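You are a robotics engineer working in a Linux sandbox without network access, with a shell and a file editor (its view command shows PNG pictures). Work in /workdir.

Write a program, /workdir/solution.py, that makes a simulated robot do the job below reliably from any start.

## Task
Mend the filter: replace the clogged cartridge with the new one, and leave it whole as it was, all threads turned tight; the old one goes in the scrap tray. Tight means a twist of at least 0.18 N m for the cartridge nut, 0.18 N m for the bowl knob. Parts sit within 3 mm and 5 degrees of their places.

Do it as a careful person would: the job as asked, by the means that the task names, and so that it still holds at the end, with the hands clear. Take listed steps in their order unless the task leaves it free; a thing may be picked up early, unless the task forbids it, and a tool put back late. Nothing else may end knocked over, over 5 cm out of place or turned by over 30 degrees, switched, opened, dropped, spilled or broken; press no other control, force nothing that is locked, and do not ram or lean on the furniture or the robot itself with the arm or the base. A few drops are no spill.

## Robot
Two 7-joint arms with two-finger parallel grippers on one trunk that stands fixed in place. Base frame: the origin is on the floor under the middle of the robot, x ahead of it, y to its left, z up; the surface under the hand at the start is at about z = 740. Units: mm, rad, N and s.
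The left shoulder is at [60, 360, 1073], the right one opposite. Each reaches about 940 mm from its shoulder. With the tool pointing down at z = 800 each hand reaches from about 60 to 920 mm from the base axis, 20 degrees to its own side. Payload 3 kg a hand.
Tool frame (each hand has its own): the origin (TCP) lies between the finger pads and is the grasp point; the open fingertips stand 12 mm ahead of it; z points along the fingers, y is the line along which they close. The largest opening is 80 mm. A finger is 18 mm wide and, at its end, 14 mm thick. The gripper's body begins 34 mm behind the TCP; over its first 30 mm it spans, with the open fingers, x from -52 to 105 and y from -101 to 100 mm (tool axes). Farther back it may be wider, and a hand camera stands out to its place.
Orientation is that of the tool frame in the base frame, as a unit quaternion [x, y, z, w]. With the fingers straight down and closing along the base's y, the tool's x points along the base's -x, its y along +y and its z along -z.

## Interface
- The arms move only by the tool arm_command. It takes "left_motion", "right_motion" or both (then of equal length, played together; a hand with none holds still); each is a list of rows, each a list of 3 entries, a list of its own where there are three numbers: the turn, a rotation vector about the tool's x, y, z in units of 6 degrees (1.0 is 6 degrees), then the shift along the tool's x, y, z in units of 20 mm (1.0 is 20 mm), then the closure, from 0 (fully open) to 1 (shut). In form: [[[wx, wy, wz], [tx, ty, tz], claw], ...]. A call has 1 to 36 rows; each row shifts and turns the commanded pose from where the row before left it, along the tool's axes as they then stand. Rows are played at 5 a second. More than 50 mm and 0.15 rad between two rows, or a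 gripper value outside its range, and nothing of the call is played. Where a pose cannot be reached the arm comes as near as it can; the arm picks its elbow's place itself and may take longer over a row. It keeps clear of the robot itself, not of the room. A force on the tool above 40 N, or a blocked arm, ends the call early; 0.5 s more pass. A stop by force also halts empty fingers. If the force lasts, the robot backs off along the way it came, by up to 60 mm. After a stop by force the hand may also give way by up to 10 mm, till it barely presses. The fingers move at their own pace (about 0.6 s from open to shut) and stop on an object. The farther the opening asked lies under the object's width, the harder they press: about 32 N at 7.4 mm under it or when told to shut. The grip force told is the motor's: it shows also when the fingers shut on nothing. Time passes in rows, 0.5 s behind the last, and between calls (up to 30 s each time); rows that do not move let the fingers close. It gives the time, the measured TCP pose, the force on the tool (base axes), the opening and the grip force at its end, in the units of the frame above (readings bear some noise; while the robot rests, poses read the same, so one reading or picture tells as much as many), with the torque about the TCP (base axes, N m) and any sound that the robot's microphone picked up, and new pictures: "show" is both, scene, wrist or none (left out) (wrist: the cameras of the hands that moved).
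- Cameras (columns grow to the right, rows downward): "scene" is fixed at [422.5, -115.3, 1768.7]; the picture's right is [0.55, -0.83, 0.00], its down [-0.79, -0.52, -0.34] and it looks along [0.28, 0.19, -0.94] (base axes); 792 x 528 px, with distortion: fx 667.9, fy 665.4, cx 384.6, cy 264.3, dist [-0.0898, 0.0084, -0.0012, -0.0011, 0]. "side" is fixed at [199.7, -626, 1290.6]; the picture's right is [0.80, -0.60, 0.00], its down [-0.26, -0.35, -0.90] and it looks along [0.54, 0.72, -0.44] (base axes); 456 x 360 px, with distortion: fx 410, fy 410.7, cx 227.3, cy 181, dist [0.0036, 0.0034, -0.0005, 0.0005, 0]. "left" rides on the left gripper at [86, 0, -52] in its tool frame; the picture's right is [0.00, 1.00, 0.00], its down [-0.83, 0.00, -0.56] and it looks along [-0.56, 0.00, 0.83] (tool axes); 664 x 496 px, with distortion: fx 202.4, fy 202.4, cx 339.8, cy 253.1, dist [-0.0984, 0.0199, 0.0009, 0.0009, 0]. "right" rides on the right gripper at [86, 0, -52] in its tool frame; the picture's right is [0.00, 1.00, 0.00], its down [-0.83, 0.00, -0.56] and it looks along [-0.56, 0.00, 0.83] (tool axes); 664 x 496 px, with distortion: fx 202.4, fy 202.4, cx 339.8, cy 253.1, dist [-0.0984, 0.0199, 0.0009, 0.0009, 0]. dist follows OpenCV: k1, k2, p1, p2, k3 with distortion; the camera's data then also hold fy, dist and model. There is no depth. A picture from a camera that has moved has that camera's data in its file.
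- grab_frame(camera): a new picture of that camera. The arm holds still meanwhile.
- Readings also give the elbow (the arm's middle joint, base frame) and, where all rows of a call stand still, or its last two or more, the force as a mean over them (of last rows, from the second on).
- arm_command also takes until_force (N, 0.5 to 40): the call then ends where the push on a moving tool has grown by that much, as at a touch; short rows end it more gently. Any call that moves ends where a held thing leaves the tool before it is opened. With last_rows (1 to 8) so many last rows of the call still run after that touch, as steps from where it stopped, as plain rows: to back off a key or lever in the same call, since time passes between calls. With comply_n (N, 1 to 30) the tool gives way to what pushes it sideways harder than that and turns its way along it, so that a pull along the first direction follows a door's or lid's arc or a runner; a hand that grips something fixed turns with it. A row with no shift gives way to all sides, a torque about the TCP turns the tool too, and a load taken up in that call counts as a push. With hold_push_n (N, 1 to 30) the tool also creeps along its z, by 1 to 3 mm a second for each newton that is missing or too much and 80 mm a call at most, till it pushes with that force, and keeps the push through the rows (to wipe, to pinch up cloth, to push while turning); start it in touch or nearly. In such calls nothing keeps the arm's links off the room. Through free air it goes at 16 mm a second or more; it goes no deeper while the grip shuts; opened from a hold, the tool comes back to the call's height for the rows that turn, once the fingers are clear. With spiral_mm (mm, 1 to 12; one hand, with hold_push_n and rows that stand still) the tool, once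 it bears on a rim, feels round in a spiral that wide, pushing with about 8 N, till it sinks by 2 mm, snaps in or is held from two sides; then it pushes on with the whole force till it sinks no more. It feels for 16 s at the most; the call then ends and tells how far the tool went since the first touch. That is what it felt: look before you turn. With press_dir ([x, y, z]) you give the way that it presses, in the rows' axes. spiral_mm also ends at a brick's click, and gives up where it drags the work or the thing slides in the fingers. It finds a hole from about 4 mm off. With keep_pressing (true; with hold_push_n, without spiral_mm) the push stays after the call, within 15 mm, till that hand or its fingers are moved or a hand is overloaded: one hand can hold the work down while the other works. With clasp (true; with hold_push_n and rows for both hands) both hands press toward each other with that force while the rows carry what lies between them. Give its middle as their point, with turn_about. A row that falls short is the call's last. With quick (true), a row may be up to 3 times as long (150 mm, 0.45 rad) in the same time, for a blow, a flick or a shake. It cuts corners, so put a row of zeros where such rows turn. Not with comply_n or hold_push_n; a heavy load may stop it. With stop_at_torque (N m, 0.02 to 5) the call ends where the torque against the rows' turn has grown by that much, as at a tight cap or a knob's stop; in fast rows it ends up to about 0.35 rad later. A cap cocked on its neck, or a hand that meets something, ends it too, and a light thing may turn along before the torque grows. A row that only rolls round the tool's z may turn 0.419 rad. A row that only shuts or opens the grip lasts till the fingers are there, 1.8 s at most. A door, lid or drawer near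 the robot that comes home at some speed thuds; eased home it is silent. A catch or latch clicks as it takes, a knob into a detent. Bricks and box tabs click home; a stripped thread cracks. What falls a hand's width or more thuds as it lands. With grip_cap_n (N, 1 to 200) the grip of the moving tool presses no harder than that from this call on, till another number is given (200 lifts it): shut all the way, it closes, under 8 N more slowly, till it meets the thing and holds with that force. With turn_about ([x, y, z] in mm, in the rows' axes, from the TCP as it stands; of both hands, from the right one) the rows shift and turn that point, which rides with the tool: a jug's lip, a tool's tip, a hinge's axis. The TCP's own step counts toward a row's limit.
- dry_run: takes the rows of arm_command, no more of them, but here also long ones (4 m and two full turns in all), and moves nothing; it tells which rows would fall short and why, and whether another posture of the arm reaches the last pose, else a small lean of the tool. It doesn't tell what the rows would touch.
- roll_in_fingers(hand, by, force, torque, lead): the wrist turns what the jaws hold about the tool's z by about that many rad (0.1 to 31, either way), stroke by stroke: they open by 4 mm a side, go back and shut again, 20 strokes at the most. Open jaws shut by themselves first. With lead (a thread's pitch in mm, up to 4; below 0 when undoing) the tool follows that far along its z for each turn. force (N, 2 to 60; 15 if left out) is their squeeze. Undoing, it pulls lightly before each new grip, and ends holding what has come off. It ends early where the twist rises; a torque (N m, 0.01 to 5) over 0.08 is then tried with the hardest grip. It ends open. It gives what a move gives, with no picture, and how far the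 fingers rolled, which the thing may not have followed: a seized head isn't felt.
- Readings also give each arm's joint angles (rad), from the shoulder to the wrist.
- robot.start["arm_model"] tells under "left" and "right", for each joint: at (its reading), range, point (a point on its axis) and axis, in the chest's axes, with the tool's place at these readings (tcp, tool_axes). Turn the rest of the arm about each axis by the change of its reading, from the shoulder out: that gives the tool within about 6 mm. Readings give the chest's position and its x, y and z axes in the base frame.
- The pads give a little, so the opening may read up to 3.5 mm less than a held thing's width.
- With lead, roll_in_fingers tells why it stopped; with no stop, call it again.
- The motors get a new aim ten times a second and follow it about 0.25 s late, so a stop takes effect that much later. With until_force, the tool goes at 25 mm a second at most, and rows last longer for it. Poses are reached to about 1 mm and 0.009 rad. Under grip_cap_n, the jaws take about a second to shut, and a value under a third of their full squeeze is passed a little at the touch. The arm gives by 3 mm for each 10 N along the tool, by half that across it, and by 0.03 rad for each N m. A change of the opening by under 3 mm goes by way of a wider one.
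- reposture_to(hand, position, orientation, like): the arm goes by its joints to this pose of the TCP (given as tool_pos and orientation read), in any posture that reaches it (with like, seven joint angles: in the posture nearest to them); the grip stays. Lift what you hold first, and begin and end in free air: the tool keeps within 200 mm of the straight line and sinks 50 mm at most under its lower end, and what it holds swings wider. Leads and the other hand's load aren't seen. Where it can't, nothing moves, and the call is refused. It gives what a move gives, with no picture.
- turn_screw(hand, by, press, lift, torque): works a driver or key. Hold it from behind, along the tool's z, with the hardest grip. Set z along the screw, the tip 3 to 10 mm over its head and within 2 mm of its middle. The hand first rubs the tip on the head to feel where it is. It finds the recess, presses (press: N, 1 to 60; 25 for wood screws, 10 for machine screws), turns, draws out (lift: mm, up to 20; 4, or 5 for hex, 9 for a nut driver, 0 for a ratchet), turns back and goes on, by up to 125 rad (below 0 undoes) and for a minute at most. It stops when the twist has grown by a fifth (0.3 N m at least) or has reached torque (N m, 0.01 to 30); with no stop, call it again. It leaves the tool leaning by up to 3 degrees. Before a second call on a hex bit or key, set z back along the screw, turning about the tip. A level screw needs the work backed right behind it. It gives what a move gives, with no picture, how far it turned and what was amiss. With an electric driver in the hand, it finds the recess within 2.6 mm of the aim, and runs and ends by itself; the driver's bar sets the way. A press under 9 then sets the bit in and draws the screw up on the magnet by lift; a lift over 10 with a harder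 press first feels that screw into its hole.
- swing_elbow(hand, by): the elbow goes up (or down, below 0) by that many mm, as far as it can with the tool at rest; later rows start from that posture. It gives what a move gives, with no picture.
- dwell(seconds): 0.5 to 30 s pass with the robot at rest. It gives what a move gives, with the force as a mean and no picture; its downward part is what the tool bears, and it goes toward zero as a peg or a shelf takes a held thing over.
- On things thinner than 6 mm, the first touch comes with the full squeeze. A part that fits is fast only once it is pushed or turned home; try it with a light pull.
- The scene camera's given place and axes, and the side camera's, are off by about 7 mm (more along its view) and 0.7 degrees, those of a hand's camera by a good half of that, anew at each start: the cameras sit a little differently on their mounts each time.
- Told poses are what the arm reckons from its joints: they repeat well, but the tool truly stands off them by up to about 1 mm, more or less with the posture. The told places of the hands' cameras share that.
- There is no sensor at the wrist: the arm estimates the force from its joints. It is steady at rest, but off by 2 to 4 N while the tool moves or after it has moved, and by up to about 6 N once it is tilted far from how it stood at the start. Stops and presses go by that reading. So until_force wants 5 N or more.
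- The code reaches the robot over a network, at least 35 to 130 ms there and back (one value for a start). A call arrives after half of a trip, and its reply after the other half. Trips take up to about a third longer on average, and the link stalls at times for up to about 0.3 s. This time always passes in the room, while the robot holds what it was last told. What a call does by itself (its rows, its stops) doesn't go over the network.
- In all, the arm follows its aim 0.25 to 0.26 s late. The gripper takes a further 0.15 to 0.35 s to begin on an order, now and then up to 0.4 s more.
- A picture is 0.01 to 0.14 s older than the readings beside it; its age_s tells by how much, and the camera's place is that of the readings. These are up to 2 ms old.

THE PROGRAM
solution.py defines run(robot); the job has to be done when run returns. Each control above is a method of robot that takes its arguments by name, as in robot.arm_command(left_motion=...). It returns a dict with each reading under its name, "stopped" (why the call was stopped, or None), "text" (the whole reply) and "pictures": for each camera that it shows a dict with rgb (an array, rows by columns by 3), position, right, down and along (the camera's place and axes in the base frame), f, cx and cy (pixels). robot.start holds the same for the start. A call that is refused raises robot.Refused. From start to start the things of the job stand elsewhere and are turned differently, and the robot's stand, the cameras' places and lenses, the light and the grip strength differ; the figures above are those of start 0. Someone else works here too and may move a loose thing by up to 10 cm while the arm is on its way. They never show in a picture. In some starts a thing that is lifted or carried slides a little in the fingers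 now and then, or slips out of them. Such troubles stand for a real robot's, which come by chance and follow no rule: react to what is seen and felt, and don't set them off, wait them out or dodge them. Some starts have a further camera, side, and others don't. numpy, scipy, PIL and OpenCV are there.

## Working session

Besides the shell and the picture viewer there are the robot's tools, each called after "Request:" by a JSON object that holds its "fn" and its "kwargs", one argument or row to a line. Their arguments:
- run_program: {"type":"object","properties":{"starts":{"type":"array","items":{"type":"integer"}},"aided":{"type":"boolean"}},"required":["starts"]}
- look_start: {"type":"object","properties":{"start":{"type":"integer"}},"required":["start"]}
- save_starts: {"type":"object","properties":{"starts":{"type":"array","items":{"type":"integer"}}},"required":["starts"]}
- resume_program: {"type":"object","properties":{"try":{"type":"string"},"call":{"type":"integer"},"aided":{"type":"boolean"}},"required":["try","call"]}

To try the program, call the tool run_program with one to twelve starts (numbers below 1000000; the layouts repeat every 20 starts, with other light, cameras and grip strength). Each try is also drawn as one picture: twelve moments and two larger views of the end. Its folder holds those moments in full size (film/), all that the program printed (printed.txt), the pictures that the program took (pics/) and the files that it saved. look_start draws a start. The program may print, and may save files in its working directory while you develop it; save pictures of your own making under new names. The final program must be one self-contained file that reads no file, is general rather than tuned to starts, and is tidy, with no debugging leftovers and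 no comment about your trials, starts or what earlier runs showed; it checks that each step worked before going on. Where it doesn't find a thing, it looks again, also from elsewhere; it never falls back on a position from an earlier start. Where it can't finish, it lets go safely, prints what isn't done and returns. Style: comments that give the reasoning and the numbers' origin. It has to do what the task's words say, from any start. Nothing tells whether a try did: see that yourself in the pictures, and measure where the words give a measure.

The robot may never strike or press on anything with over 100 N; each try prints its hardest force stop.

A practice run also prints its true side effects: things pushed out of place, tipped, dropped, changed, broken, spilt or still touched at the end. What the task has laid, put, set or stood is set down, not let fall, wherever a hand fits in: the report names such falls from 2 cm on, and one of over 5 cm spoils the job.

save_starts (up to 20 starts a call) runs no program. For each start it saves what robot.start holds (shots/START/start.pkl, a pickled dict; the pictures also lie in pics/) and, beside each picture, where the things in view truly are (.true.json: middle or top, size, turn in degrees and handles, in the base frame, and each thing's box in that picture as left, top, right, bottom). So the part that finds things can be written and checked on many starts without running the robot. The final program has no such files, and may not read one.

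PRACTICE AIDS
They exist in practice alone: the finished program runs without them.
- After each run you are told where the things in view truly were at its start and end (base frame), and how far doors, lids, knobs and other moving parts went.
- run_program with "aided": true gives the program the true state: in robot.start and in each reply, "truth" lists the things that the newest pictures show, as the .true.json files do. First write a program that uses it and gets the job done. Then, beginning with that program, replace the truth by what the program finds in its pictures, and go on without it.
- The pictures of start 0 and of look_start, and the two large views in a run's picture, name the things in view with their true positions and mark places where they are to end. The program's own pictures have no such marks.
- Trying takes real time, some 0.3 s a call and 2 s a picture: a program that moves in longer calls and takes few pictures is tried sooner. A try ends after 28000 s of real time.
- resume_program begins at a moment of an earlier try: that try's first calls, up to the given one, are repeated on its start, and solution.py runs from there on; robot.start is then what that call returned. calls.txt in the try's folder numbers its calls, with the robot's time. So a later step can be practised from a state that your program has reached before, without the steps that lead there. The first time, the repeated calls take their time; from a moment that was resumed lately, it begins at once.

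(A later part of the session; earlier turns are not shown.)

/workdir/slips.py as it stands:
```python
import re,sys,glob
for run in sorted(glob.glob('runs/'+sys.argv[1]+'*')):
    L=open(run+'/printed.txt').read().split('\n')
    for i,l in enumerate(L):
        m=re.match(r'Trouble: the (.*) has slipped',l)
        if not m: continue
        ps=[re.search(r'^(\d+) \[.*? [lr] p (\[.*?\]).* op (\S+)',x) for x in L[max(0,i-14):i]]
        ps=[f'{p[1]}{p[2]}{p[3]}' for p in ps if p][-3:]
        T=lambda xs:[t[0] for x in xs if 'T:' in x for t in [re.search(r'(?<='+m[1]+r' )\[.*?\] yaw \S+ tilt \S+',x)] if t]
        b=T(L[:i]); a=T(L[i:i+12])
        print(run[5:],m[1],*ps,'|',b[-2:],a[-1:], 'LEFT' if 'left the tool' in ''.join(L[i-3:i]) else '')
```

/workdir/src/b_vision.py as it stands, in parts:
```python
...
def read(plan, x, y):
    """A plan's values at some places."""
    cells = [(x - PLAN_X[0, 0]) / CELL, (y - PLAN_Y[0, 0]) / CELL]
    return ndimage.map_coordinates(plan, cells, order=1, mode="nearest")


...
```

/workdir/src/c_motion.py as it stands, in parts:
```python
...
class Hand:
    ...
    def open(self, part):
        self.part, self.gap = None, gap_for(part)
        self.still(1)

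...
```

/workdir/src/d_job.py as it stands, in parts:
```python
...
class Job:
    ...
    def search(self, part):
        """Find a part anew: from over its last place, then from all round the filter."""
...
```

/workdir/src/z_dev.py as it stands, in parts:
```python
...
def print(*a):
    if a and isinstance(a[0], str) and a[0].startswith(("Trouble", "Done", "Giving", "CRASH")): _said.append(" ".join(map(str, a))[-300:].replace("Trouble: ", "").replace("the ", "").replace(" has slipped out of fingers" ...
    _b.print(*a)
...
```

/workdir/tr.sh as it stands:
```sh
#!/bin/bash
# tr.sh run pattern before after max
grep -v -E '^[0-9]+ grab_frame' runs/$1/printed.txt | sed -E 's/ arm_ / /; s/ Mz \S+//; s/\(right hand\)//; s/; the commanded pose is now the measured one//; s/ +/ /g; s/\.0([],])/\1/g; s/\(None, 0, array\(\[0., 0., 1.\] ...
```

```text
377 [1234.2] arm_ [5] r p [359.8, -318.7, 1040.7] yl -0.00 0.004 F [0.5, 1.0, 1.2] Mz 0.19 op 80.0 0.1 q [0.0, 1.1, 0.1] el [-102, -370, 1356] 








































 cpu 84 | new cartridge is not where it stood | DONE

start 127: the program ran to its end; ended at 1237 s after 477 calls; force stops 0; side effects: none; picture: runs/020_start127/film.png
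truly, at the start (base frame, mm): new cartridge middle [763.0, 67.0, 766.0], turned -159.0 degrees; filter bowl middle [700.0, -80.0, 818.0], turned -90.0 degrees; cartridge nut middle [700.0, -80.0, 830.0], turned -90.0 degrees; bowl knob middle [700.0, -80.0, 879.0], turned -90.0 degrees; clogged cartridge middle [700.0, -80.0, 796.0], turned -90.0 degrees; scrap tray top [705.0, -360.0, 744.0], turned -90.0 degrees; scrap tray middle [705.0, -360.0, 757.0], turned -90.0 degrees
truly, at the end (base frame, mm): new cartridge middle [700.0, -79.0, 796.0], turned -58.0 degrees; filter bowl middle [701.0, -80.0, 818.0], turned -90.0 degrees; cartridge nut middle [700.0, -80.0, 830.0], turned 168.0 degrees; bowl knob middle [700.0, -80.0, 879.0], turned -140.0 degrees; clogged cartridge middle [706.0, -358.0, 770.0], turned -116.0 degrees; scrap tray top [705.0, -360.0, 744.0], turned -90.0 degrees
1, 0.9, 0.1] el [306, -270, 1269] 
463 [1221.1] arm_ [1] r p [700.5, -79.7, 884.8] yl 0.33 0.001 F [-0.8, -0.3, -0.1] Mz -0.12 op 59.0 0.0 q [-0.1, 0.9, 0.1] el [305, -269, 1269] 
464 [1221.9] arm_ [1] r p [700.5, -79.8, 884.9] yl 0.30 0.001 F [-1.3, -0.1, -0.1] Mz -0.11 op 59.0 0.1 q [-0.1, 0.9, 0.2] el [305, -268, 1269] 
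465 [1222.6] arm_ [1] r p [700.3, -79.3, 885.0] yl 0.26 -0.002 F [-0.9, 0.0, 0.3] Mz -0.1 op 59.0 0.1 q [-0.1, 0.9, 0.2] el [305, -269, 1269] 
466 [1223.4] arm_ [1] r p [700.4, -79.5, 884.9] yl 0.22 -0.002 F [-0.8, 0.0, 0.2] Mz -0.12 op 59.0 0.1 q [-0.1, 0.9, 0.2] el [304, -268, 1269] 
467 [1224.1] arm_ [1] r p [700.6, -79.5, 885.2] yl 0.18 0.004 F [-1.0, -0.4, -0.4] Mz -0.18 op 59.0 0.1 q [-0.1, 0.9, 0.3] el [304, -266, 1269] 
468 [1225.5] arm_ [1] r p [700.9, -79.4, 885.2] yl 0.18 0.004 F [0.1, -0.6, -0.3] Mz -0.4 op 32.8 32.1 q [-0.1, 0.9, 0.3] el [304, -266, 1269] 
469 [1226.3] arm_ [1] r p [700.9, -79.5, 885.2] yl 0.15 -0.002 F [0.6, 0.6, -0.2] Mz 0.42 op 32.8 32.2 q [-0.1, 0.9, 0.3] el [303, -266, 1269] 
470 [1227.1] arm_ [1] r p [700.9, -79.5, 885.2] yl 0.11 -0.000 F [-0.1, -0.1, -0.5] Mz 0.43 op 32.8 32.4 q [-0.1, 0.9, 0.3] el [303, -265, 1269] 
   ## twists bowl knob -0.13 [0.   0.   0.55 0.56]
471 [1228.2] arm_ [1] r p [700.9, -79.5, 885.2] yl 0.09 -0.000 F [-0.7, -0.3, -0.5] Mz -0.08 op 58.9 0.0 q [-0.1, 0.9, 0.4] el [303, -265, 1269] 
472 [1229.4] arm_ [3] r p [700.7, -79.3, 913.2] yl 0.09 -0.000 F [-1.6, -0.8, -0.9] Mz 0.04 op 58.9 0.0 q [-0.1, 0.9, 0.4] el [295, -268, 1280] 
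Done: the new cartridge is in, the filter is closed and tight, the old one is in the tray.
473 [1230.1] arm_ [1] l p [360.1, 320.1, 1040.3] yl -0.00 0.008 F [-1.3, 1.1, -0.4] Mz 0.15 op 80.0 0.0 q [0.0, 1.1, 0.1] el [-101, 370, 1357] 
474 [1231.3] arm_ [1] r p [700.6, -79.3, 914.1] yl 0.09 -0.000 F [-1.5, -0.7, -0.6] Mz 0.07 op 79.8 0.0 q [-0.1, 0.9, 0.4] el [295, -268, 1280] 
475 [1232.8] arm_ [5] r p [699.9, -79.4, 971.3] yl 0.09 -0.000 F [-0.8, -0.6, -1.2] Mz -0.18 op 79.8 0.0 q [-0.0, 1.1, 0.4] el [280, -273, 1298] 
476 [1235.1] repo ['right', [500.0, -320.0, 1040.0], [0, 1, 0, 0], [0, -0.3, 0, 2.4, 0, 1, 0]] r p [499.8, -320.4, 1039.2] yl -0.00 -0.002 F [-0.6, -0.1, 0.4] Mz 0.03 op 79.8 0.2 q [0.0, 1.0, 0.1] el [52, -357, 1399] 
477 [1236.8] arm_ [5] r p [359.6, -319.7, 1040.9] yl -0.00 0.002 F [-0.9, -1.1, 0.5] Mz -0.14 op 79.8 0.0 q [0.0, 1.1, 0.1] el [-103, -369, 1356] 








































 cpu 78 | cartridge nut slip | DONE

start 130: the program ran to its end; ended at 1412 s after 398 calls; force stops 0; side effects: none; picture: runs/020_start130/film.png
truly, at the start (base frame, mm): new cartridge middle [595.0, 359.0, 766.0], turned 100.0 degrees; filter bowl middle [650.0, 20.0, 818.0], turned -90.0 degrees; cartridge nut middle [650.0, 20.0, 830.0], turned -90.0 degrees; bowl knob middle [650.0, 20.0, 879.0], turned -90.0 degrees; clogged cartridge middle [650.0, 20.0, 796.0], turned -90.0 degrees; scrap tray top [655.0, -260.0, 744.0], turned -90.0 degrees; scrap tray middle [655.0, -260.0, 757.0], turned -90.0 degrees
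truly, at the end (base frame, mm): new cartridge middle [650.0, 21.0, 796.0], turned 111.0 degrees; filter bowl middle [649.0, 20.0, 818.0], turned -90.0 degrees; cartridge nut middle [650.0, 20.0, 830.0], turned -49.0 degrees; bowl knob middle [650.0, 20.0, 879.0], turned -118.0 degrees; clogged cartridge middle [654.0, -256.0, 770.0], turned -109.0 degrees; scrap tray top [655.0, -260.0, 744.0], turned -90.0 degrees; scrap tray middle [655.0, -260.0, 757.0], turned -90.0 degrees
, 0.9, 0.1] el [292, -236, 1266] 
384 [1396.1] arm_ [1] r p [650.0, 20.2, 885.4] yl 0.50 -0.001 F [0.2, -1.1, 2.2] Mz 0.14 op 59.1 0.0 q [-0.1, 0.9, 0.1] el [292, -236, 1266] 
385 [1396.9] arm_ [1] r p [650.4, 19.6, 885.2] yl 0.45 0.001 F [1.0, -2.0, 2.3] Mz 0.18 op 59.1 0.1 q [-0.1, 0.9, 0.2] el [291, -234, 1266] 
386 [1397.7] arm_ [1] r p [650.2, 20.0, 885.3] yl 0.42 -0.001 F [1.0, -2.1, 3.0] Mz 0.1 op 59.1 0.1 q [-0.1, 0.9, 0.2] el [291, -234, 1267] 
387 [1398.5] arm_ [1] r p [650.6, 19.3, 885.2] yl 0.38 0.001 F [0.6, -0.8, 1.2] Mz 0.1 op 59.1 0.1 q [-0.1, 0.9, 0.3] el [290, -233, 1267] 
388 [1399.2] arm_ [1] r p [650.1, 20.4, 885.4] yl 0.33 0.000 F [1.1, -1.0, 1.2] Mz 0.1 op 59.1 0.0 q [-0.1, 0.9, 0.3] el [289, -232, 1267] 
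389 [1400.4] arm_ [1] r p [650.5, 19.5, 885.2] yl 0.33 0.001 F [-0.2, -3.0, 1.3] Mz -0.01 op 33.0 27.6 q [-0.1, 0.9, 0.3] el [290, -232, 1267] 
390 [1401.3] arm_ [1] r p [650.5, 19.5, 885.2] yl 0.31 -0.000 F [1.8, -1.9, 1.5] Mz 0.67 op 33.0 28.3 q [-0.1, 0.9, 0.3] el [290, -232, 1267] 
391 [1402.1] arm_ [1] r p [650.6, 19.4, 885.2] yl 0.27 -0.000 F [3.0, -2.5, 2.4] Mz 0.68 op 33.0 27.8 q [-0.1, 0.9, 0.4] el [289, -231, 1267] 
   ## twists bowl knob 0.12 [0.   0.   0.55 0.56]
392 [1403.3] arm_ [1] r p [650.5, 19.5, 885.3] yl 0.26 -0.002 F [2.0, -1.3, 1.7] Mz 0.2 op 59.0 0.0 q [-0.1, 0.9, 0.4] el [289, -231, 1267] 
393 [1404.5] arm_ [3] r p [649.9, 19.7, 913.7] yl 0.26 -0.000 F [3.5, -1.2, 2.5] Mz 0.19 op 59.0 0.1 q [-0.1, 0.9, 0.4] el [281, -235, 1278] 
Done: the new cartridge is in, the filter is closed and tight, the old one is in the tray.
394 [1405.2] arm_ [1] l p [360.3, 319.9, 1040.4] yl -0.00 0.004 F [-0.5, 0.3, 0.5] Mz 0.02 op 79.9 0.1 q [0.0, 1.1, 0.1] el [-102, 367, 1356] 
395 [1406.4] arm_ [1] r p [649.9, 19.8, 913.6] yl 0.26 -0.000 F [3.2, -1.1, 2.0] Mz 0.12 op 80.0 0.0 q [-0.1, 0.9, 0.4] el [281, -235, 1278] 
396 [1408.0] arm_ [5] r p [649.5, 19.9, 972.2] yl 0.26 -0.002 F [2.3, -2.1, 1.6] Mz 0.13 op 80.0 0.0 q [-0.1, 1.1, 0.4] el [268, -242, 1296] 
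397 [1410.3] repo ['right', [500.0, -320.0, 1040.0], [0, 1, 0, 0], [0, -0.3, 0, 2.4, 0, 1, 0]] r p [499.7, -320.6, 1039.7] yl -0.00 -0.002 F [2.6, -1.0, 2.3] Mz 0.17 op 80.0 0.1 q [0.0, 1.0, 0.1] el [51, -358, 1399] 
398 [1411.9] arm_ [5] r p [360.5, -319.3, 1040.5] yl 0.00 -0.002 F [1.6, -1.5, 2.3] Mz 0.18 op 80.0 0.0 q [0.0, 1.1, 0.1] el [-103, -370, 1356] 








































 cpu 100 | clogged cartridge slip | new cartridge is not where it stood | DONE
```

```bash
cd /workdir; sed -i 's/print("\\n" \* 40, "cpu"/print(" " * 3000, "cpu"/' src/z_dev.py; W=250 ./tr.sh 020_start113 'has slipped' 14 3; echo ------; W=330 ./tr.sh 020_start120 'left hand was stopped' 26 14 | sed 's/hardest press of base, trunk or arm so far//'
```

```text
 ## stance right filter bowl 0.02 0.0 0.02 60.0
57 [311.2] [11] r p [434.1, -237.2, 917.6] yl 0.03 -0.006 F [1.1, 2.1, -1.7] op 63.7 0.0 q [0.4, 0.6, 0] el [60, -284, 1391] 
58 [313.2] [7] r p [550.8, -80.7, 917.9] yl 0.01 0.002 F [1.3, 1.4, 1.3] op 63.7 0.0 q [-0.5, 0.8, 0.8] el [247, -364, 1340] 
59 [314.4] [3] r p [550.4, -80.6, 888.4] yl 0.02 -0.000 F [1.5, 1, 0.2] op 63.7 0.1 q [-0.5, 0.7, 0.9] el [263, -364, 1328] 
 ## on stud filter bowl 0.2 0.58
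61 [316.2] [5, 7] r p [550.1, -79.4, 868.4] yl 0.02 -0.000 F [1.1, 0.8, 0.7] op 63.7 0.1 q [-0.6, 0.7, 0.9] el [274, -362, 1319] 
62 [317.4] [3, 7] r p [549.2, -79.3, 864] yl 0.01 -0.000 F [2.1, 0.4, 1.8] op 63.7 0.0 q [-0.6, 0.7, 0.9] el [276, -362, 1318] 
63 [319] [1] r p [549.2, -79.4, 864.1] yl 0.01 -0.000 F [2.3, 0, 2.1] op 37.8 43.9 q [-0.6, 0.7, 0.9] el [276, -362, 1318] 
 ## grip filter bowl [550.4 -79.2 770. ] [0.62 0.71 0. ] 0.53
65 [320.5] [4, 14] r p [549.2, -79.7, 874.2] yl 0.01 0.002 F [2, 0.1, -2] op 37.8 44.2 q [-0.6, 0.7, 0.9] el [270, -362, 1323] 
66 [323.3] [11] r p [549.1, -79.5, 996] yl 0.01 0.002 F [2.1, 1.5, -1.4] op 37.8 43.4 q [-0.3, 0.9, 0.7] el [200, -353, 1368] 
 ## hold filter bowl same 0.7 fit 0.67 0 [-2.6 -0.03 2. ] [547.52 -80.27 903.9 ]
 ## stance right filter bowl 0.05 0.0 0.05 57.84
69 [327.1] [8] r p [347.8, -184.2, 996.7] yl 0.04 -0.002 F [2, 2.6, 0.9] op 25.9 0.0 q [0.6, 1, 0] el [-98, -273, 1345] heard: thud
Trouble: the filter bowl has slipped out of the fingers
70 [328.5] [1] r p [347.8, -184.2, 996.2] yl 0.05 -0.000 F [1.8, 1.2, 0.7] op 63.7 0.1 q [0.6, 1, 0] el [-97, -273, 1346] 
71 [331.2] [7] r p [513.6, -99.6, 971.8] yl 0.00 0.004 F [2.6, 1.5, -1] op 63.7 0.1 q [-0.2, 0.8, 0.7] el [171, -350, 1380] 
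72 [332] [1] r p [514.7, -100.1, 971.8] yl 0.00 -0.006 F [1.8, 0.5, -1.3] op 63.7 0.1 q [-0.2, 0.8, 0.7] el [170, -349, 1380] 
------
147 [655.4] [15] r p [665.3, -264.5, 972.7] yl -0.00 0.006 F [-1.3, 1, -0.4] op 79.8 0.1 q [-0, 0.9, 0.2] el [230, -335, 1350] 
148 [656.1] [1] r p [665.6, -264.4, 972.2] yl -0.00 -0.004 F [-1.4, 0.2, -1] op 79.8 0.1 q [-0, 0.9, 0.2] el [230, -336, 1351] 
 ## tray [ 705. -260.] [ 705. -259.]
 ## no stance right new cartridge [697.8 298.6 782. ] 0 0
 ## no stance right new cartridge [697.8 298.6 782. ] 0 0
150 [658] repo ['right', [500, -320, 1040], [0, 1, 0, 0], [0, -0.3, 0, 2.4, 0, 1, 0]] r p [500, -319.7, 1040.5] yl -0.00 -0.004 F [-1.7, 2, 1.2] op 79.8 0.0 q [0, 1, 0.1] el [51, -356, 1399] 
151 [659.5] [5] r p [359.6, -320.5, 1040] yl -0.00 0.002 F [-0.4, 0.8, -1.4] op 79.8 0.1 q [0, 1.1, 0.1] el [-103, -367, 1356] 
 ## stance left new cartridge -0.0 0 0.0 90.72
153 [662.6] [12] l p [698.1, 297.7, 921.6] yl -0.00 0.004 F [-0.2, -0.2, 0.4] op 80.1 0.1 q [-0, 0.8, 0.1] el [271, 346, 1322] 
154 [663.4] [1] l p [697.7, 297.6, 921.6] yl -0.00 0.000 F [-1, -0.2, 0.1] op 80.1 0.1 q [-0, 0.8, 0.1] el [271, 346, 1322] 
 ## confirm new cartridge [702. 299.09 740. ] [4.2 0.49 0. ] 0.83
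 ## stance left new cartridge -0.0 0 0.0 91.2
157 [667.9] [9] l p [702.4, 299.1, 814] yl -0.00 0.000 F [-0.9, -0.2, 1.3] op 80.1 0.0 q [-0, 0.7, 0.1] el [317, 343, 1274] 
 ## confirm new cartridge [701.82 299.29 740. ] [-0.18 0.2 0. ] 0.77
159 [676.4] [6, 7] l p [701.8, 299.3, 785.5] yl -0.00 0.002 F [-2, 1.1, 0.8] op 80.1 0.0 q [-0, 0.6, 0.1] el [328, 342, 1259] 
160 [677.5] [3, 7] l p [701.6, 299.2, 781.7] yl -0.00 0.000 F [-0.4, 2.2, 0.8] op 80.1 0.1 q [-0, 0.6, 0.1] el [329, 342, 1257] 
161 [678.9] [1] l p [701.7, 299.3, 781.7] yl -0.00 0.000 F [-0.7, 1.6, 1.4] op 54.6 32.1 q [-0, 0.6, 0.1] el [329, 342, 1257] 
 ## grip new cartridge [703.1 299.5 740. ] [1.28 0.21 0. ] 0.65
163 [680.4] [4, 14] l p [702, 299.3, 791.9] yl -0.00 0.000 F [-1.3, 0.6, -0.6] op 54.6 31.8 q [-0, 0.6, 0.1] el [325, 342, 1263] 
164 [683.5] [13] l p [701.1, 299.4, 943.9] yl -0.00 0.002 F [-1.5, -0.1, 1] op 54.6 32.3 q [-0, 0.9, 0.1] el [265, 346, 1327] 
 ## hold new cartridge same 0.82 fit 0.8 -0.03 [0.05 0. 1.06] [702.47 299.6 903.26]
 ## stance left new cartridge -0.0 0 0.0 42.57
167 [691.5] [20] l p [546, -92.3, 943.6] yl -0.00 0.002 F [-1.4, -1.1, -0.8] op 42.0 0.1 q [-1.2, 1.4, 1.3] el [365, 351, 1189] heard: thud | stopped in row 16 (left hand): the held thing left the tool
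Trouble: the new cartridge has slipped out of the fingers
168 [692.7] [1] l p [547.1, -89.1, 943.9] yl 0.00 -0.000 F [0.4, -0.1, 0.9] op 80.1 0.1 q [-1.2, 1.4, 1.3] el [365, 352, 1190] 
169 [696.8] [14] l p [649.1, 258.7, 968.6] yl -0.00 0.002 F [-1.3, 0.1, -0.5] op 80.1 0.1 q [-1.1, 1.3, 0.8] el [274, 552, 1227] the left forearm leant on something, up to 27 N | stops so far: 1 | stopped in row 14 (left hand): the arm was blocked (forearm on something outside)
Trouble: the left hand was stopped on its way
170 [697.8] [2] l p [653.6, 272.7, 970.3] yl -0.01 0.002 F [-0.6, 0.2, -1] op 80.1 0.0 q [-1.1, 1.3, 0.8] el [270, 556, 1228] the left forearm leant on something, up to 37 N | stops so far: 2 | stopped in row 2 (left hand): the arm was blocked (forearm on something outside)
Trouble: the left hand was stopped on its way
171 [699.6] [2] l p [654.8, 276.2, 970.3] yl -0.01 0.002 F [-0.7, 1.8, 1.4] op 80.1 0.1 q [-1, 1.3, 0.7] el [267, 549, 1241] the left forearm leant on something, up to 35 N | : 32 N | stops so far: 3 | stopped in row 2 (left hand): the arm was blocked (forearm on something outside)
Trouble: the left hand was stopped on its way
172 [700.5] [1] l p [659.4, 290.5, 971.4] yl -0.01 0.002 F [0.3, 1.8, -0.7] op 80.1 0.0 q [-1, 1.3, 0.7] el [263, 552, 1242] the left forearm leant on something, up to 33 N | : 32 N | stops so far: 4 | stopped in row 1 (left hand): the arm was blocked (forearm on something outside)
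Trouble: the left hand was stopped on its way
173 [702.5] [2] l p [660.4, 292.4, 972] yl -0.02 0.002 F [0.7, -0.7, -1] op 80.1 0.1 q [-1, 1.3, 0.7] el [260, 543, 1255] the left forearm leant on something, up to 38 N | : 36 N | stops so far: 5 | stopped in row 2 (left hand): the arm was blocked (forearm on something outside)
Trouble: the left hand was stopped on its way
174 [703.2] [1] l p [661.6, 302.6, 972.2] yl 0.00 0.002 F [0.2, -0.2, 0.1] op 80.1 0.1 q [-1, 1.2, 0.7] el [257, 546, 1255] : 36 N | stops so far: 5
 ## spot new cartridge ([700, 20, 771], 0.38, 0) ([590, 11, 740], 0.76, 0) ([590, 31, 767], 0.49, 90)
176 [715.2] repo ['left', [500, 320, 1040], [0, 1, 0, 0], [0, -0.3, 0, 2.4, 0, 1, 0]] l p [499.2, 319.9, 1039.9] yl -0.00 0.004 F [-0.9, 0.9, 0.8] op 80.1 0.1 q [0, 1, 0.1] el [52, 356, 1399] : 36 N | stops so far: 5
177 [716.8] [5] l p [361.2, 319.5, 1039.1] yl -0.00 -0.004 F [0.9, -0.7, -0.5] op 80.1 0.1 q [0, 1.1, 0.1] el [-103, 366, 1356] : 36 N | stops so far: 5
 ## stance right new cartridge 0.01 0 0.01 18.9
179 [720.9] [15] r p [590.2, 11.3, 918.6] yl 0.01 0.004 F [-2.5, 0.4, 0.2] op 79.8 0.1 q [-0.2, 0.9, 0.7] el [259, -267, 1314] : 36 N | stops so far: 5
```

```bash
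cd /workdir && W=250 ./tr.sh 020_start33 'did not go down' 34 0 | sed -E 's/ q \[[^]]*\] el \[[^]]*\]//'; echo ....;  grep -E "## (twists|turns|on stud)|Trouble|roll|force on the tool passed" runs/020_start33/printed.txt | sed -E 's/ q \[[^]]*\] el \[[^]]*\]//; s/ +/ /g; s/stops so far: ., the hardest at 40 N//' | cut -c1-230 | tail -n +18
```

```text
198 [691.5] [1] r p [550.6, -80.2, 903.5] yl 0.02 -0.000 F [-0.5, 0.9, -0.7] op 28.1 25.2 
199 [696.3] [23, 7] r p [550.8, -80.6, 844.8] yl 0.02 -0.002 F [1.6, -0.1, 0.4] op 28.1 24.6 stopped in row 21 : TOUCH
 ## hold cartridge nut same 0.7 fit 0.69 0 [ 0.6 0.01 -0.6 ] [551. -80.92 826.8 ]
201 [698.2] [1] r p [550.8, -80.6, 844.8] yl 0.02 -0.000 F [1.4, 0.5, 0.4] op 54.0 0.0 
202 [699.2] [2] r p [550.7, -80.5, 865.9] yl 0.02 -0.002 F [0.2, 0.6, -0.4] op 54.0 0.1 
 ## on stud cartridge nut 5.95 0.78
204 [700.8] [4, 7] r p [550.2, -80.2, 849.6] yl 0.02 -0.002 F [1.1, 2.4, 1.5] op 54.0 0.1 
205 [702] [3, 7] r p [550, -80.5, 845.4] yl 0.02 -0.000 F [-0.7, 2.7, 0.8] op 54.0 0.0 
206 [764.4] roll ['right', 15.71, 25, 0.3, 1] r p [550, -80.3, 843.6] yl 0.00 0.016 F [-0.1, 1.1, 0.4] op 43.7 0.0 fingers rolled: 15.708 | strokes: 7
207 [765.2] [1, 7] r p [550.4, -80.6, 845.1] yl 0.00 0.004 F [0.2, 1.2, 0.7] op 43.7 0.1 
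208 [797] roll ['right', 15.71, 25, 0.3, 1] r p [549.7, -80.6, 843.4] yl -0.74 0.002 F [1.2, 3.4, 1] op 42.9 0.0 stops so far: 1, the hardest at 40 N | stopped: the force on the tool passed its limit at 40 N (th
 ## turns cartridge nut 3.81 the force on the tool passed its limit at 40 N (the readings are from after the stop)
209 [799] [7] r p [550.3, -80.4, 918.1] yl -0.75 0.007 F [1.4, 3, -0.3] op 53.6 0.1 stops so far: 1, the hardest at 40 N
210 [801.6] [10] r p [549.8, -80.2, 918.6] yl 0.52 0.002 F [0.6, 2.8, 0.7] op 53.6 0.0 stops so far: 1, the hardest at 40 N
211 [803.1] [5] r p [550, -80.5, 862.4] yl 0.52 -0.001 F [1.9, 2.4, 1.5] op 53.6 0.1 stops so far: 1, the hardest at 40 N
 ## on stud cartridge nut 2.35 0.76
 ## stance right cartridge nut 0.02 0.0 0.04 75.41
214 [805.1] [5] r p [550.1, -80.7, 918.2] yl 0.52 -0.001 F [1.5, 1.6, 0.7] op 53.6 0.0 stops so far: 1, the hardest at 40 N
215 [806.5] [4] r p [550, -80.5, 917.9] yl 0.01 0.002 F [0.6, 0.9, 0] op 53.6 0.0 stops so far: 1, the hardest at 40 N
216 [808.1] [5] r p [550.8, -80.4, 862.4] yl 0.02 0.002 F [1.9, 1.7, 0.3] op 53.6 0.1 stops so far: 1, the hardest at 40 N
 ## on stud cartridge nut 2.15 0.79
218 [809.5] [3, 7] r p [550.1, -81, 849.2] yl 0.02 -0.006 F [0.7, 0.1, 0.2] op 53.6 0.1 stops so far: 1, the hardest at 40 N
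219 [810.7] [3, 7] r p [550, -80.8, 844.9] yl 0.01 0.002 F [0.7, 1.2, 0.7] op 53.6 0.0 stops so far: 1, the hardest at 40 N
220 [862.8] roll ['right', -12.57, 30, 0.7, -1] r p [550.6, -80.5, 846.7] yl -3.12 -0.006 F [-0.4, -0.3, 0.3] op 44.4 0.1 stops so far: 1, the hardest at 40 N | fingers rolled: -12.566 | strokes: 5
221 [863.8] [2, 7] r p [550.6, -81, 844.5] yl -3.12 -0.004 F [0.1, -0.2, 1.1] op 44.4 0.0 stops so far: 1, the hardest at 40 N
222 [925.2] roll ['right', -12.57, 30, 0.7, -1] r p [549.8, -80.6, 845.6] yl -3.12 -0.002 F [0.6, 1.6, 1] op 44.0 0.1 stops so far: 1, the hardest at 40 N | fingers rolled: -12.566 | strokes: 5
223 [926] [1, 7] r p [549.8, -80.6, 845.6] yl -3.12 -0.002 F [0.1, 1.6, 0.6] op 44.0 0.0 stops so far: 1, the hardest at 40 N
224 [991.3] roll ['right', -12.57, 30, 0.7, -1] r p [550.2, -80.6, 851.9] yl 3.13 0.006 F [2.1, 1.8, 2] op 44.0 0.0 stops so far: 1, the hardest at 40 N | fingers rolled: -12.566 | strokes: 5
225 [992.9] [5, 7] r p [550.1, -80.2, 845.8] yl 3.13 -0.002 F [1.1, 2.6, 1.2] op 44.0 0.0 stops so far: 1, the hardest at 40 N
226 [994.1] [1] r p [550, -80.7, 845.9] yl 3.13 0.000 F [0.6, 1.5, -0.3] op 28.5 24.8 stops so far: 1, the hardest at 40 N
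 ## grip cartridge nut [552. -80.5 828.3] [1.85 0.16 0. ] 0.49
228 [995.6] [4, 14] r p [549.8, -80.4, 855.5] yl 3.13 -0.002 F [0, 3, -2] op 28.5 24.9 stops so far: 1, the hardest at 40 N
229 [997.4] [6] r p [549.9, -80.9, 920] yl 3.13 -0.002 F [1.5, 1.7, -2.3] op 28.5 25.0 stops so far: 1, the hardest at 40 N
 ## hold cartridge nut same 0.61 fit 0.61 0 [-3. 0.02 -2.2 ] [548.87 -80.64 900.2 ]
Trouble: the cartridge nut did not go down to its seat
....
 ## on stud cartridge nut 2.35 0.76
 ## on stud cartridge nut 2.15 0.79
220 [862.8] roll ['right', -12.57, 30, 0.7, -1.0] r p [550.6, -80.5, 846.7] yl -3.12 -0.006 F [-0.4, -0.3, 0.3] Mz 0.03 op 44.4 0.1  | fingers rolled: -12.566 | strokes: 5
222 [925.2] roll ['right', -12.57, 30, 0.7, -1.0] r p [549.8, -80.6, 845.6] yl -3.12 -0.002 F [0.6, 1.6, 1.0] Mz 0.0 op 44.0 0.1  | fingers rolled: -12.566 | strokes: 5
224 [991.3] roll ['right', -12.57, 30, 0.7, -1.0] r p [550.2, -80.6, 851.9] yl 3.13 0.006 F [2.1, 1.8, 2.0] Mz 0.07 op 44.0 0.0  | fingers rolled: -12.566 | strokes: 5
Trouble: the cartridge nut did not go down to its seat
 ## on stud cartridge nut 5.75 0.78
274 [1130.4] roll ['right', 15.71, 25, 0.3, 1.0] r p [549.9, -80.4, 844.4] yl 0.01 -0.008 F [2.6, 1.2, -1.7] Mz -0.01 op 44.0 0.1  | fingers rolled: 15.708 | strokes: 7
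276 [1163.3] roll ['right', 15.71, 25, 0.3, 1.0] r p [550.3, -80.5, 843.8] yl -0.54 -0.011 F [0.9, 0.7, -1.0] Mz -0.07 op 44.0 0.2  | stopped: the force on the tool passed its limit at 40 N (the readings are from after the stop); 
 ## turns cartridge nut 3.81 the force on the tool passed its limit at 40 N (the readings are from after the stop); the commanded pose is now the measured one
 ## on stud cartridge nut 1.95 0.76
 ## twists cartridge nut 0.02 [ 0. 0. 0.09 0.06 0.05 0.05 0.09 -0.17 0.18 -0.03 -0.01 -0.08 0.02 -0.02 -0.14 -0.1 -0.08 0.05]
 ## twists cartridge nut -0.05 [ 0. 0. -0.06 0.03 -0.1 0.11 0.24 0.12 0.1 -0.04 -0.06 0.03 -0.03 0.08 0.1 0.1 0.03 0.06]
 ## twists cartridge nut -0.02 [ 0. 0. 0.07 0.12 0.17 -0.06 -0.04 0.08 -0. -0.02 0.05 0.01 0.03 0.06 -0.04 -0.07 0.1 0.03]
Trouble: the cartridge nut does not get tight
 ## on stud cartridge nut 1.15 0.77
382 [1322.6] roll ['right', 15.71, 25, 0.3, 1.0] r p [550.2, -80.4, 843.7] yl 1.22 -0.001 F [1.9, 1.5, 0.1] Mz -0.05 op 44.0 0.1  | fingers rolled: 12.287 | strokes: 7 | stopped: the twist at the wrist rose to the torque asked for
 ## turns cartridge nut 1.96 the twist at the wrist rose to the torque asked for
 ## on stud cartridge nut -0.45 0.76
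 ## twists cartridge nut 0.06 [ 0. 0. 0.2 0.22 0.23 0.33 0.3 0.14 0.18 0.08 0.11 0.03 0.01 0. -0.08 -0.02 0.17 0.12]
 ## on stud filter bowl 0.6 0.55
 ## on stud bowl knob 5.95 0.78
468 [1489.8] roll ['right', 15.71, 25, 0.3, 1.0] r p [549.1, -80.4, 889.0] yl 0.00 -0.006 F [1.6, 0.7, 0.9] Mz 0.03 op 51.1 0.1  | fingers rolled: 15.708 | strokes: 7
470 [1554.9] roll ['right', 15.71, 25, 0.3, 1.0] r p [549.6, -80.6, 886.6] yl -0.02 0.000 F [-1.0, 0.3, 1.9] Mz 0.09 op 51.1 0.1  | fingers rolled: 15.708 | strokes: 7
472 [1593.3] roll ['right', 15.71, 25, 0.3, 1.0] r p [550.0, -80.5, 884.8] yl 0.62 0.005 F [1.2, 0.8, 2.1] Mz -0.09 op 51.1 0.1  | fingers rolled: 6.283 | strokes: 5 | stopped: the twist at the wrist rose to the torque asked for
 ## turns bowl knob 6.0 the twist at the wrist rose to the torque asked for
 ## on stud bowl knob 0.35 0.77
 ## twists bowl knob -0.0 [0. 0. 0.54 0.26]
```

```bash
cd /workdir && for b in 013 014 015 018 020; do python3 slips.py $b; done | sed -E 's/\.0([],])/\1/g' | cut -c1-200; echo; grep -H -E ' l p .* q \[-?(0\.[3-9]|1\.)' runs/0{14,15,18,20}*/printed.txt | sed -E 's/F \[[^]]*\] Mz \S+//' | cut -c1-170 | grep -v start120 | head -20
```

```text
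014_start0 clogged cartridge 99[699.7, 19.5, 812.9]54.5 101[699.5, 20, 823.2]54.5 102[699.5, 20.4, 890.4]41.7 | ['[700, 21, 807] yaw -90.0 tilt 1', '[700, 20, 796] yaw -85.0 tilt 0'] [] LEFT
014_start1 bowl knob 32[649.4, -79.9, 899.2]32.8 33[649.1, -80.1, 918.5]32.8 36[547.6, -245.5, 918.8]20.9 | ['[650, -80, 914] yaw 152.0 tilt 0', '[557, -167, 757] yaw -124.0 tilt 161'] ['[541, -172, 7
014_start10 bowl knob 33[650.4, 19.5, 920.7]33.1 36[554.4, -150.3, 919.4]33.1 37[555.6, -149.9, 820.3]20.9 | ['[554, -151, 913] yaw 163.0 tilt 1', '[444, -103, 753] yaw -35.0 tilt 180'] [] LEFT
014_start10 bowl knob 136[564.6, -148.6, 757.3]32.9 137[564.9, -148.7, 921.6]32.9 139[564.7, -149.3, 920.5]20.7 | ['[538, -142, 770] yaw 84.0 tilt 93', '[511, -135, 753] yaw 57.0 tilt 0'] [] LEFT
014_start10 cartridge nut 278[492.6, 136.8, 756.9]28.3 280[492.1, 136.9, 766.9]28.3 281[492, 137.2, 919]16.1 | ['[492, 136, 758] yaw -19.0 tilt 0', '[493, 136, 748] yaw -7.0 tilt 0'] [] 
014_start13 clogged cartridge 98[550.7, -80.7, 811.9]54.2 100[550.1, -80.3, 821.6]54.2 101[550.6, -80.2, 944.4]42.0 | ['[549, -80, 806] yaw -90.0 tilt 0', '[551, -80, 796] yaw -87.0 tilt 0'] [] 
014_start19 bowl knob 32[699.5, 19.9, 901.3]32.9 33[699.4, 19.6, 920]32.9 36[613.8, -155.4, 921.1]20.7 | ['[699, 20, 914] yaw 149.0 tilt 0', '[614, -178, 760] yaw 173.0 tilt 119'] ['[610, -200, 753] y
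014_start2 clogged cartridge 100[650.2, -80.1, 821.2]54.2 101[649.5, -79.2, 943.6]54.2 104[633.5, -319, 944.2]41.9 | ['[650, -79, 928] yaw -90.0 tilt 0', '[624, -205, 766] yaw -118.0 tilt 0'] [] LEFT
014_start2 clogged cartridge 121[623.6, -205.4, 781.8]54.6 123[623.8, -205.3, 791.8]54.6 124[623.3, -205.7, 869.2]41.9 | ['[623, -204, 776] yaw -118.0 tilt 0', '[624, -204, 766] yaw -122.0 tilt 0'] []
014_start2 filter bowl 251[483, -178.6, 833.9]37.8 253[483.1, -178.6, 843.9]37.8 254[482.1, -178.4, 973.9]26.0 | ['[483, -179, 798] yaw -93.0 tilt 0', '[478, -232, 788] yaw -98.0 tilt 0'] [] LEFT
014_start2 filter bowl 268[477.7, -231.6, 834.3]37.5 270[477.5, -231.4, 844.1]37.5 271[477, -231.6, 912.1]26.0 | ['[478, -232, 798] yaw -98.0 tilt 0', '[483, -216, 788] yaw -107.0 tilt 0'] ['[421, -24
014_start5 filter bowl 220[534.1, -181.7, 833.8]37.8 222[533.9, -182, 843.6]37.8 223[534, -181.9, 906.5]26.2 | ['[533, -181, 798] yaw -93.0 tilt 0', '[550, -194, 788] yaw -94.0 tilt 0'] [] LEFT
014_start7 cartridge nut 82[699.6, -80.3, 918.6]28.5 85[542.2, 36.2, 918.4]28.5 86[543, 36.7, 854.7]16.4 | ['[543, 36, 910] yaw 144.0 tilt 0', '[545, 35, 748] yaw 130.0 tilt 0'] [] LEFT
015_start1 new cartridge 134[594.7, 27.5, 792.2]54.5 135[594, 27.1, 943.7]54.5 138[505.6, 46, 943.8]42.0 | ['[594, 28, 928] yaw -88.0 tilt 0', '[560, 35, 766] yaw -81.0 tilt 0'] [] LEFT
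015_start1 new cartridge 155[560.3, 35, 782]53.6 157[559.9, 34.6, 791.2]53.6 158[560.2, 34.5, 921.8]42.0 | ['[560, 35, 775] yaw -81.0 tilt 0', '[559, 34, 766] yaw -80.0 tilt 0'] [] LEFT
015_start10 cartridge nut 85[650.1, 19.2, 919]27.8 88[498.7, 140.9, 918.8]27.8 89[498.8, 141.5, 796.5]15.6 | ['[499, 141, 909] yaw 161.0 tilt 1', '[499, 142, 748] yaw 165.0 tilt 0'] [] LEFT
015_start10 new cartridge 160[593.3, 361.8, 944.2]53.8 184[425.9, -234.7, 944.8]53.8 185[426.1, -234.5, 849.4]42.1 | ['[428, -235, 929] yaw 100.0 tilt 0', '[428, -234, 766] yaw 102.0 tilt 0'] [] LEFT
015_start13 cartridge nut 181[477.7, 101.7, 756.5]28.3 183[476.8, 100.9, 766.8]28.3 184[476.9, 101, 840.3]15.7 | ['[475, 102, 758] yaw -178.0 tilt 0', '[476, 102, 748] yaw -178.0 tilt 0'] [] LEFT
015_start13 cartridge nut 202[477.9, 102.3, 757]28.3 204[477.7, 101.5, 767.1]28.3 205[478, 101.4, 841.5]15.7 | ['[476, 102, 758] yaw -178.0 tilt 0', '[476, 106, 748] yaw -178.0 tilt 0'] [] LEFT
018_start112 filter bowl 53[549.2, -29.2, 873.6]37.6 54[549.9, -29.3, 995.6]37.6 57[362.6, -87.3, 995.9]27.6 | [] [] 
018_start114 cartridge nut 82[650.5, -79.7, 844.7]27.5 84[650.3, -80.2, 853.1]27.5 85[649.5, -79.6, 919]16.3 | [] [] 
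018_start115 cartridge nut 82[549.4, 20, 844.9]28.1 84[549.7, 19.8, 854.6]27.9 85[549.2, 19.4, 915.7]16.3 | [] [] LEFT
018_start116 cartridge nut 87[749.6, -79.9, 919.7]28.3 90[579.2, 18.7, 919.8]28.1 91[580, 18.6, 901.1]16.2 | [] [] LEFT
018_start117 new cartridge 419[533.9, 240.4, 784.6]53.8 442[532.6, 241.6, 835.1]54.0 444[532.6, 241.6, 834.9]42.0 | [] [] LEFT
020_start113 filter bowl 65[549.2, -79.7, 874.2]37.8 66[549.1, -79.5, 996]37.8 69[347.8, -184.2, 996.7]25.9 | [] [] 
020_start117 cartridge nut 249[536.1, 121.3, 757.3]28.1 251[536.3, 120.9, 766.7]28.1 252[536.9, 120.7, 919.2]16.0 | [] [] 
020_start120 clogged cartridge 110[699.2, 20.4, 811.8]53.9 112[699.4, 20.6, 821.6]53.9 113[699.2, 20.3, 944.3]42.0 | [] [] 
020_start120 new cartridge 163[702, 299.3, 791.9]54.6 164[701.1, 299.4, 943.9]54.6 167[546, -92.3, 943.6]42.0 | [] [] LEFT
020_start121 new cartridge 142[595.6, 28, 791.5]54.6 143[595.9, 28.4, 944.4]54.6 146[514.1, 41.9, 944]42.0 | [] [] LEFT
020_start123 filter bowl 66[649.9, -79.6, 996.1]37.5 69[470.3, -156.4, 995.9]37.5 70[471.8, -156.4, 884.2]25.8 | [] [] LEFT
020_start123 cartridge nut 114[650.2, -80.4, 849.9]28.2 116[649.7, -80.8, 860.3]28.2 117[649.5, -79.9, 919]15.6 | [] [] LEFT
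020_start123 new cartridge 186[677.3, 24.1, 791.6]53.7 187[677.8, 24.2, 944.5]53.7 190[598.8, 108.1, 944.3]42.0 | [] [] LEFT
020_start127 cartridge nut 93[700.4, -80, 855.7]28.4 94[700.7, -79.8, 919.5]28.4 97[593.9, 7.6, 918.7]16.4 | [] [] LEFT
020_start130 clogged cartridge 114[650.4, 20.1, 811.9]54.1 116[650.4, 19.7, 821.7]54.1 117[650.2, 20.3, 886.6]42.0 | [] [] LEFT

runs/015_start10/printed.txt:184 [631.7] arm_ [21] l p [425.9, -234.7, 944.8] yl -0.01 -0.000  op 53.8 25.8 q [-0.5, 1.1, 1.3] el [269, 201, 1268] 
runs/015_start10/printed.txt:185 [634.3] arm_ [11] l p [426.1, -234.5, 849.4] yl 0.00 -0.000  op 42.1 0.0 q [-0.6, 0.9, 1.4] el [284, 182, 1230] heard: thud | stopped in 
runs/015_start10/printed.txt:186 [635.4] arm_ [1] l p [425.9, -234.3, 849.8] yl 0.00 -0.002  op 80.0 0.0 q [-0.6, 0.9, 1.4] el [284, 182, 1230] 
runs/015_start10/printed.txt:187 [637.2] arm_ [6] l p [426.4, -234.3, 918.3] yl 0.00 -0.002  op 80.0 0.1 q [-0.5, 1.0, 1.3] el [269, 194, 1261] 
runs/015_start10/printed.txt:191 [647.1] arm_ [8] l p [359.0, 320.5, 1039.6] yl 0.00 -0.002  op 80.0 0.1 q [0.4, 1.1, -0.2] el [-108, 259, 1334] 
runs/015_start10/printed.txt:365 [1165.1] arm_ [1] l p [359.2, 320.5, 1039.5] yl 0.00 0.000  op 80.0 0.1 q [0.4, 1.1, -0.2] el [-108, 261, 1335] 
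runs/018_start110/printed.txt:160 [648.7] arm_ [21] l p [433.2, -230.0, 942.5] yl -0.00 0.000  op 53.7 36.5 q [-0.5, 1.1, 1.3] el [262, 197, 1272] 
runs/018_start110/printed.txt:161 [651.5] arm_ [11] l p [432.9, -230.7, 821.4] yl -0.00 0.000  op 53.7 35.9 q [-0.6, 0.9, 1.3] el [283, 172, 1221] 
runs/018_start110/printed.txt:163 [655.9] arm_ [17, 7.0] l p [433.6, -231.3, 782.0] yl -0.00 0.000  op 53.7 36.5 q [-0.6, 0.8, 1.3] el [290, 164, 1197] stopped in row 17 
runs/018_start110/printed.txt:164 [657.1] arm_ [1] l p [432.7, -230.9, 782.3] yl -0.00 0.000  op 79.7 0.2 q [-0.6, 0.8, 1.3] el [290, 164, 1198] 
runs/018_start110/printed.txt:165 [658.3] arm_ [3] l p [432.4, -230.6, 814.3] yl -0.00 0.000  op 79.7 0.0 q [-0.6, 0.9, 1.3] el [284, 171, 1217] 
runs/018_start110/printed.txt:167 [664.9] arm_ [10] l p [433.1, -230.8, 932.2] yl -0.00 0.000  op 79.7 0.0 q [-0.5, 1.1, 1.3] el [266, 197, 1267] 
runs/020_start113/printed.txt:23 [40.8] arm_ [4] l p [549.4, -80.8, 915.3] yl 0.00 -0.000  op 80.0 0.1 q [-0.3, 0.9, 0.9] el [259, 245, 1305] 
runs/020_start113/printed.txt:25 [42.0] arm_ [2] l p [549.4, -80.4, 890.4] yl -0.01 0.000  op 80.0 0.1 q [-0.3, 0.8, 0.9] el [267, 240, 1295] 
runs/020_start130/printed.txt:213 [788.3] arm_ [22] l p [429.0, -231.2, 945.3] yl 0.00 -0.000  op 53.9 27.6 q [-0.5, 1.1, 1.3] el [260, 197, 1274] 
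runs/020_start130/printed.txt:214 [791.1] arm_ [11] l p [428.7, -231.4, 821.4] yl 0.00 -0.000  op 53.9 27.6 q [-0.6, 0.9, 1.3] el [281, 172, 1222] 
runs/020_start130/printed.txt:216 [795.5] arm_ [17, 7.0] l p [428.9, -232.4, 781.4] yl 0.00 -0.000  op 53.9 28.0 q [-0.6, 0.8, 1.3] el [289, 163, 1198] stopped in row 17 
runs/020_start130/printed.txt:217 [796.7] arm_ [1] l p [428.5, -231.5, 781.5] yl 0.00 -0.000  op 79.9 0.0 q [-0.6, 0.8, 1.3] el [289, 164, 1199] 
runs/020_start130/printed.txt:218 [797.9] arm_ [3] l p [428.4, -231.4, 813.6] yl 0.00 -0.000  op 79.9 0.1 q [-0.6, 0.9, 1.3] el [284, 171, 1217] 
runs/020_start130/printed.txt:220 [805.5] arm_ [14] l p [428.8, -231.4, 971.9] yl 0.00 0.002  op 79.9 0.0 q [-0.4, 1.1, 1.3] el [253, 201, 1283] 
```

```bash
cd /workdir && python3 - <<'E'
import re,glob
for run in sorted(glob.glob('runs/018*')+glob.glob('runs/020*')):
    L=open(run+'/printed.txt').read().split('\n'); out=[]; pz=None
    for l in L:
        m=re.search(r' r p \[(\S+), (\S+), (\S+)\].* op (\S+) (\S+)',l)
        if m:
            z=float(m[3])
            if "roll ['right', 15" in l and z<860: out.append(f'{pz}>{z}')
            pz=z
            if float(m[5])>20: g=m[5]
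        if '## turns cartridge' in l: out.append(l.split()[4]+' |')
    print(run[5:],g,*out)
E
grep -h "## stud" runs/020*/printed.txt | tr -s ' ' | paste - - | cut -c1-150; grep -h -B8 "## grip new" runs/020*/printed.txt | grep -A2 ' l p .* op 54' | grep "## grip"
```

```text
018_start108 32.2 846.0>843.9 844.9>844.1 845.3>843.9 6.28 |
018_start109 42.7 845.3>843.4 844.4>842.6 845.4>844.7 6.21 |
018_start110 36.7 845.1>843.8 844.4>842.8 845.2>844.7 844.7>844.4 6.9 |
018_start111 30.5 845.4>843.8 845.0>843.1 844.4>844.9 844.8>844.7 7.36 |
018_start112 33.0 845.1>843.6 844.5>843.1 844.5>844.0 6.06 |
018_start113 33.0
018_start114 31.9 846.1>844.0 845.0>843.9 845.3>845.0 6.23 |
018_start115 35.7 846.4>845.0 845.0>843.2 844.8>844.8 6.12 |
018_start116 34.0 845.3>842.4 844.7>842.6 844.9>845.3 845.4>845.1 7.84 |
018_start117 39.1 845.3>843.8 844.8>842.8 845.0>844.4 6.46 |
018_start118 29.2 844.8>844.6 844.6>844.5 844.5>845.4 845.1>845.3 8.05 |
018_start119 32.8 845.5>843.7 844.4>843.7 844.4>845.1 844.2>844.2 7.64 |
020_start113 43.4
020_start117 39.0 845.3>843.0 845.1>842.9 844.9>843.1 6.15 |
020_start120 32.3 845.8>845.8 844.8>843.9 844.0>843.8 6.01 |
020_start121 38.1 844.8>843.8 845.4>842.6 844.9>846.9 844.5>845.1 7.81 |
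020_start122 40.5 845.8>843.3 845.8>843.2 844.1>844.3 6.39 |
020_start123 35.7 844.9>843.4 844.4>843.2 844.4>843.2 6.13 |
020_start124 28.4 845.0>842.7 845.3>843.2 844.2>843.8 6.22 |
020_start125 44.3 845.3>843.4 844.4>843.4 844.5>844.0 844.4>844.5 8.35 |
020_start126 27.5 845.3>843.8 844.8>843.0 845.4>844.9 6.12 |
020_start127 32.4 845.4>843.2 844.7>843.1 845.7>845.2 6.07 |
020_start130 27.8 844.8>841.9 844.8>842.1 845.3>846.4 846.1>845.5 6.79 |
020_start33 25.2 845.4>843.6 845.1>843.4 3.81 | 846.1>844.4 844.4>843.8 3.81 | 844.5>843.7 1.96 |
 ## stud right [549.77 -79.85] [ 0.8 2.36 -2.74 -0. 0. 0. ]	 ## stud left [549.78 -79.91] [ 0.94 0.55 -4.65 0. 0. 0. ]
 ## stud right [700.41 19.97] [ 4.03 -0.61 -1.14 0. 0. -0. ]	 ## stud left [700.59 19.92] [ 0.82 -1.68 -12.3 0. 0. 0. ]
 ## stud right [699.78 19.72] [ 1.32 3.83 -3.81 -0. -0. -0. ]	 ## stud left [699.7 19.91] [-3.88 2.44 -3.93 -0. 0. 0. ]
 ## stud right [650.6 -80.09] [-2.38 -0.02 1.52 -0. -0. 0. ]	 ## stud left [650.58 -80.4 ] [ 5.69 1.64 -5.67 0. 0. 0. ]
 ## stud right [649.91 -79.85] [-2.59 -1.43 1.15 0. -0. 0. ]	 ## stud left [649.84 -79.96] [ 2.08 0.21 6.21 -0. -0. -0. ]
 ## stud right [650.11 -79.97] [ 2.5 0.14 -9.24 0. 0. 0. ]	 ## stud left [649.97 -80.09] [ 2.08 3.52 -3.22 -0. 0. 0. ]
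 ## stud right [599.68 -29.13] [ 3.02 -1.12 4.52 -0. 0. 0. ]	 ## stud left [599.63 -29.21] [ 1.33 -0.25 7.55 -0. 0. 0. ]
 ## stud right [699.91 -80.1 ] [ 2.8 1.79 6.65 -0. 0. -0. ]	 ## stud left [699.84 -80.17] [ 1. 2.35 -4.59 -0. 0. 0. ]
 ## stud right [749.76 20.79] [-0.24 0.57 1.48 0. -0. -0. ]	 ## stud left [749.95 20.72] [ 1.32 -4.1 -0.03 0. 0. 0. ]
 ## stud right [700.64 -79.48] [-0.32 1.73 15.35 0. 0. 0. ]	 ## stud left [700.6 -79.68] [ 3.82 1.02 -0.38 0. 0. -0. ]
 ## stud right [649.99 19.61] [-1.7 -1.89 2.27 0. -0. -0. ]	 ## stud left [649.96 19.56] [ 0.63 1.25 -3.68 0. 0. 0. ]
 ## stud right [550.1 -80.73] [-1.05 -0.55 -2.47 0. -0. -0. ]	 ## stud left [550.15 -80.66] [-1.17 -1.88 4.27 0. -0. -0. ]
   ## grip new cartridge [703.1 299.5 740. ] [1.28 0.21 0.  ] 0.65
   ## grip new cartridge [768.7 243.2 740. ] [0.47 0.21 0.  ] 0.65
```

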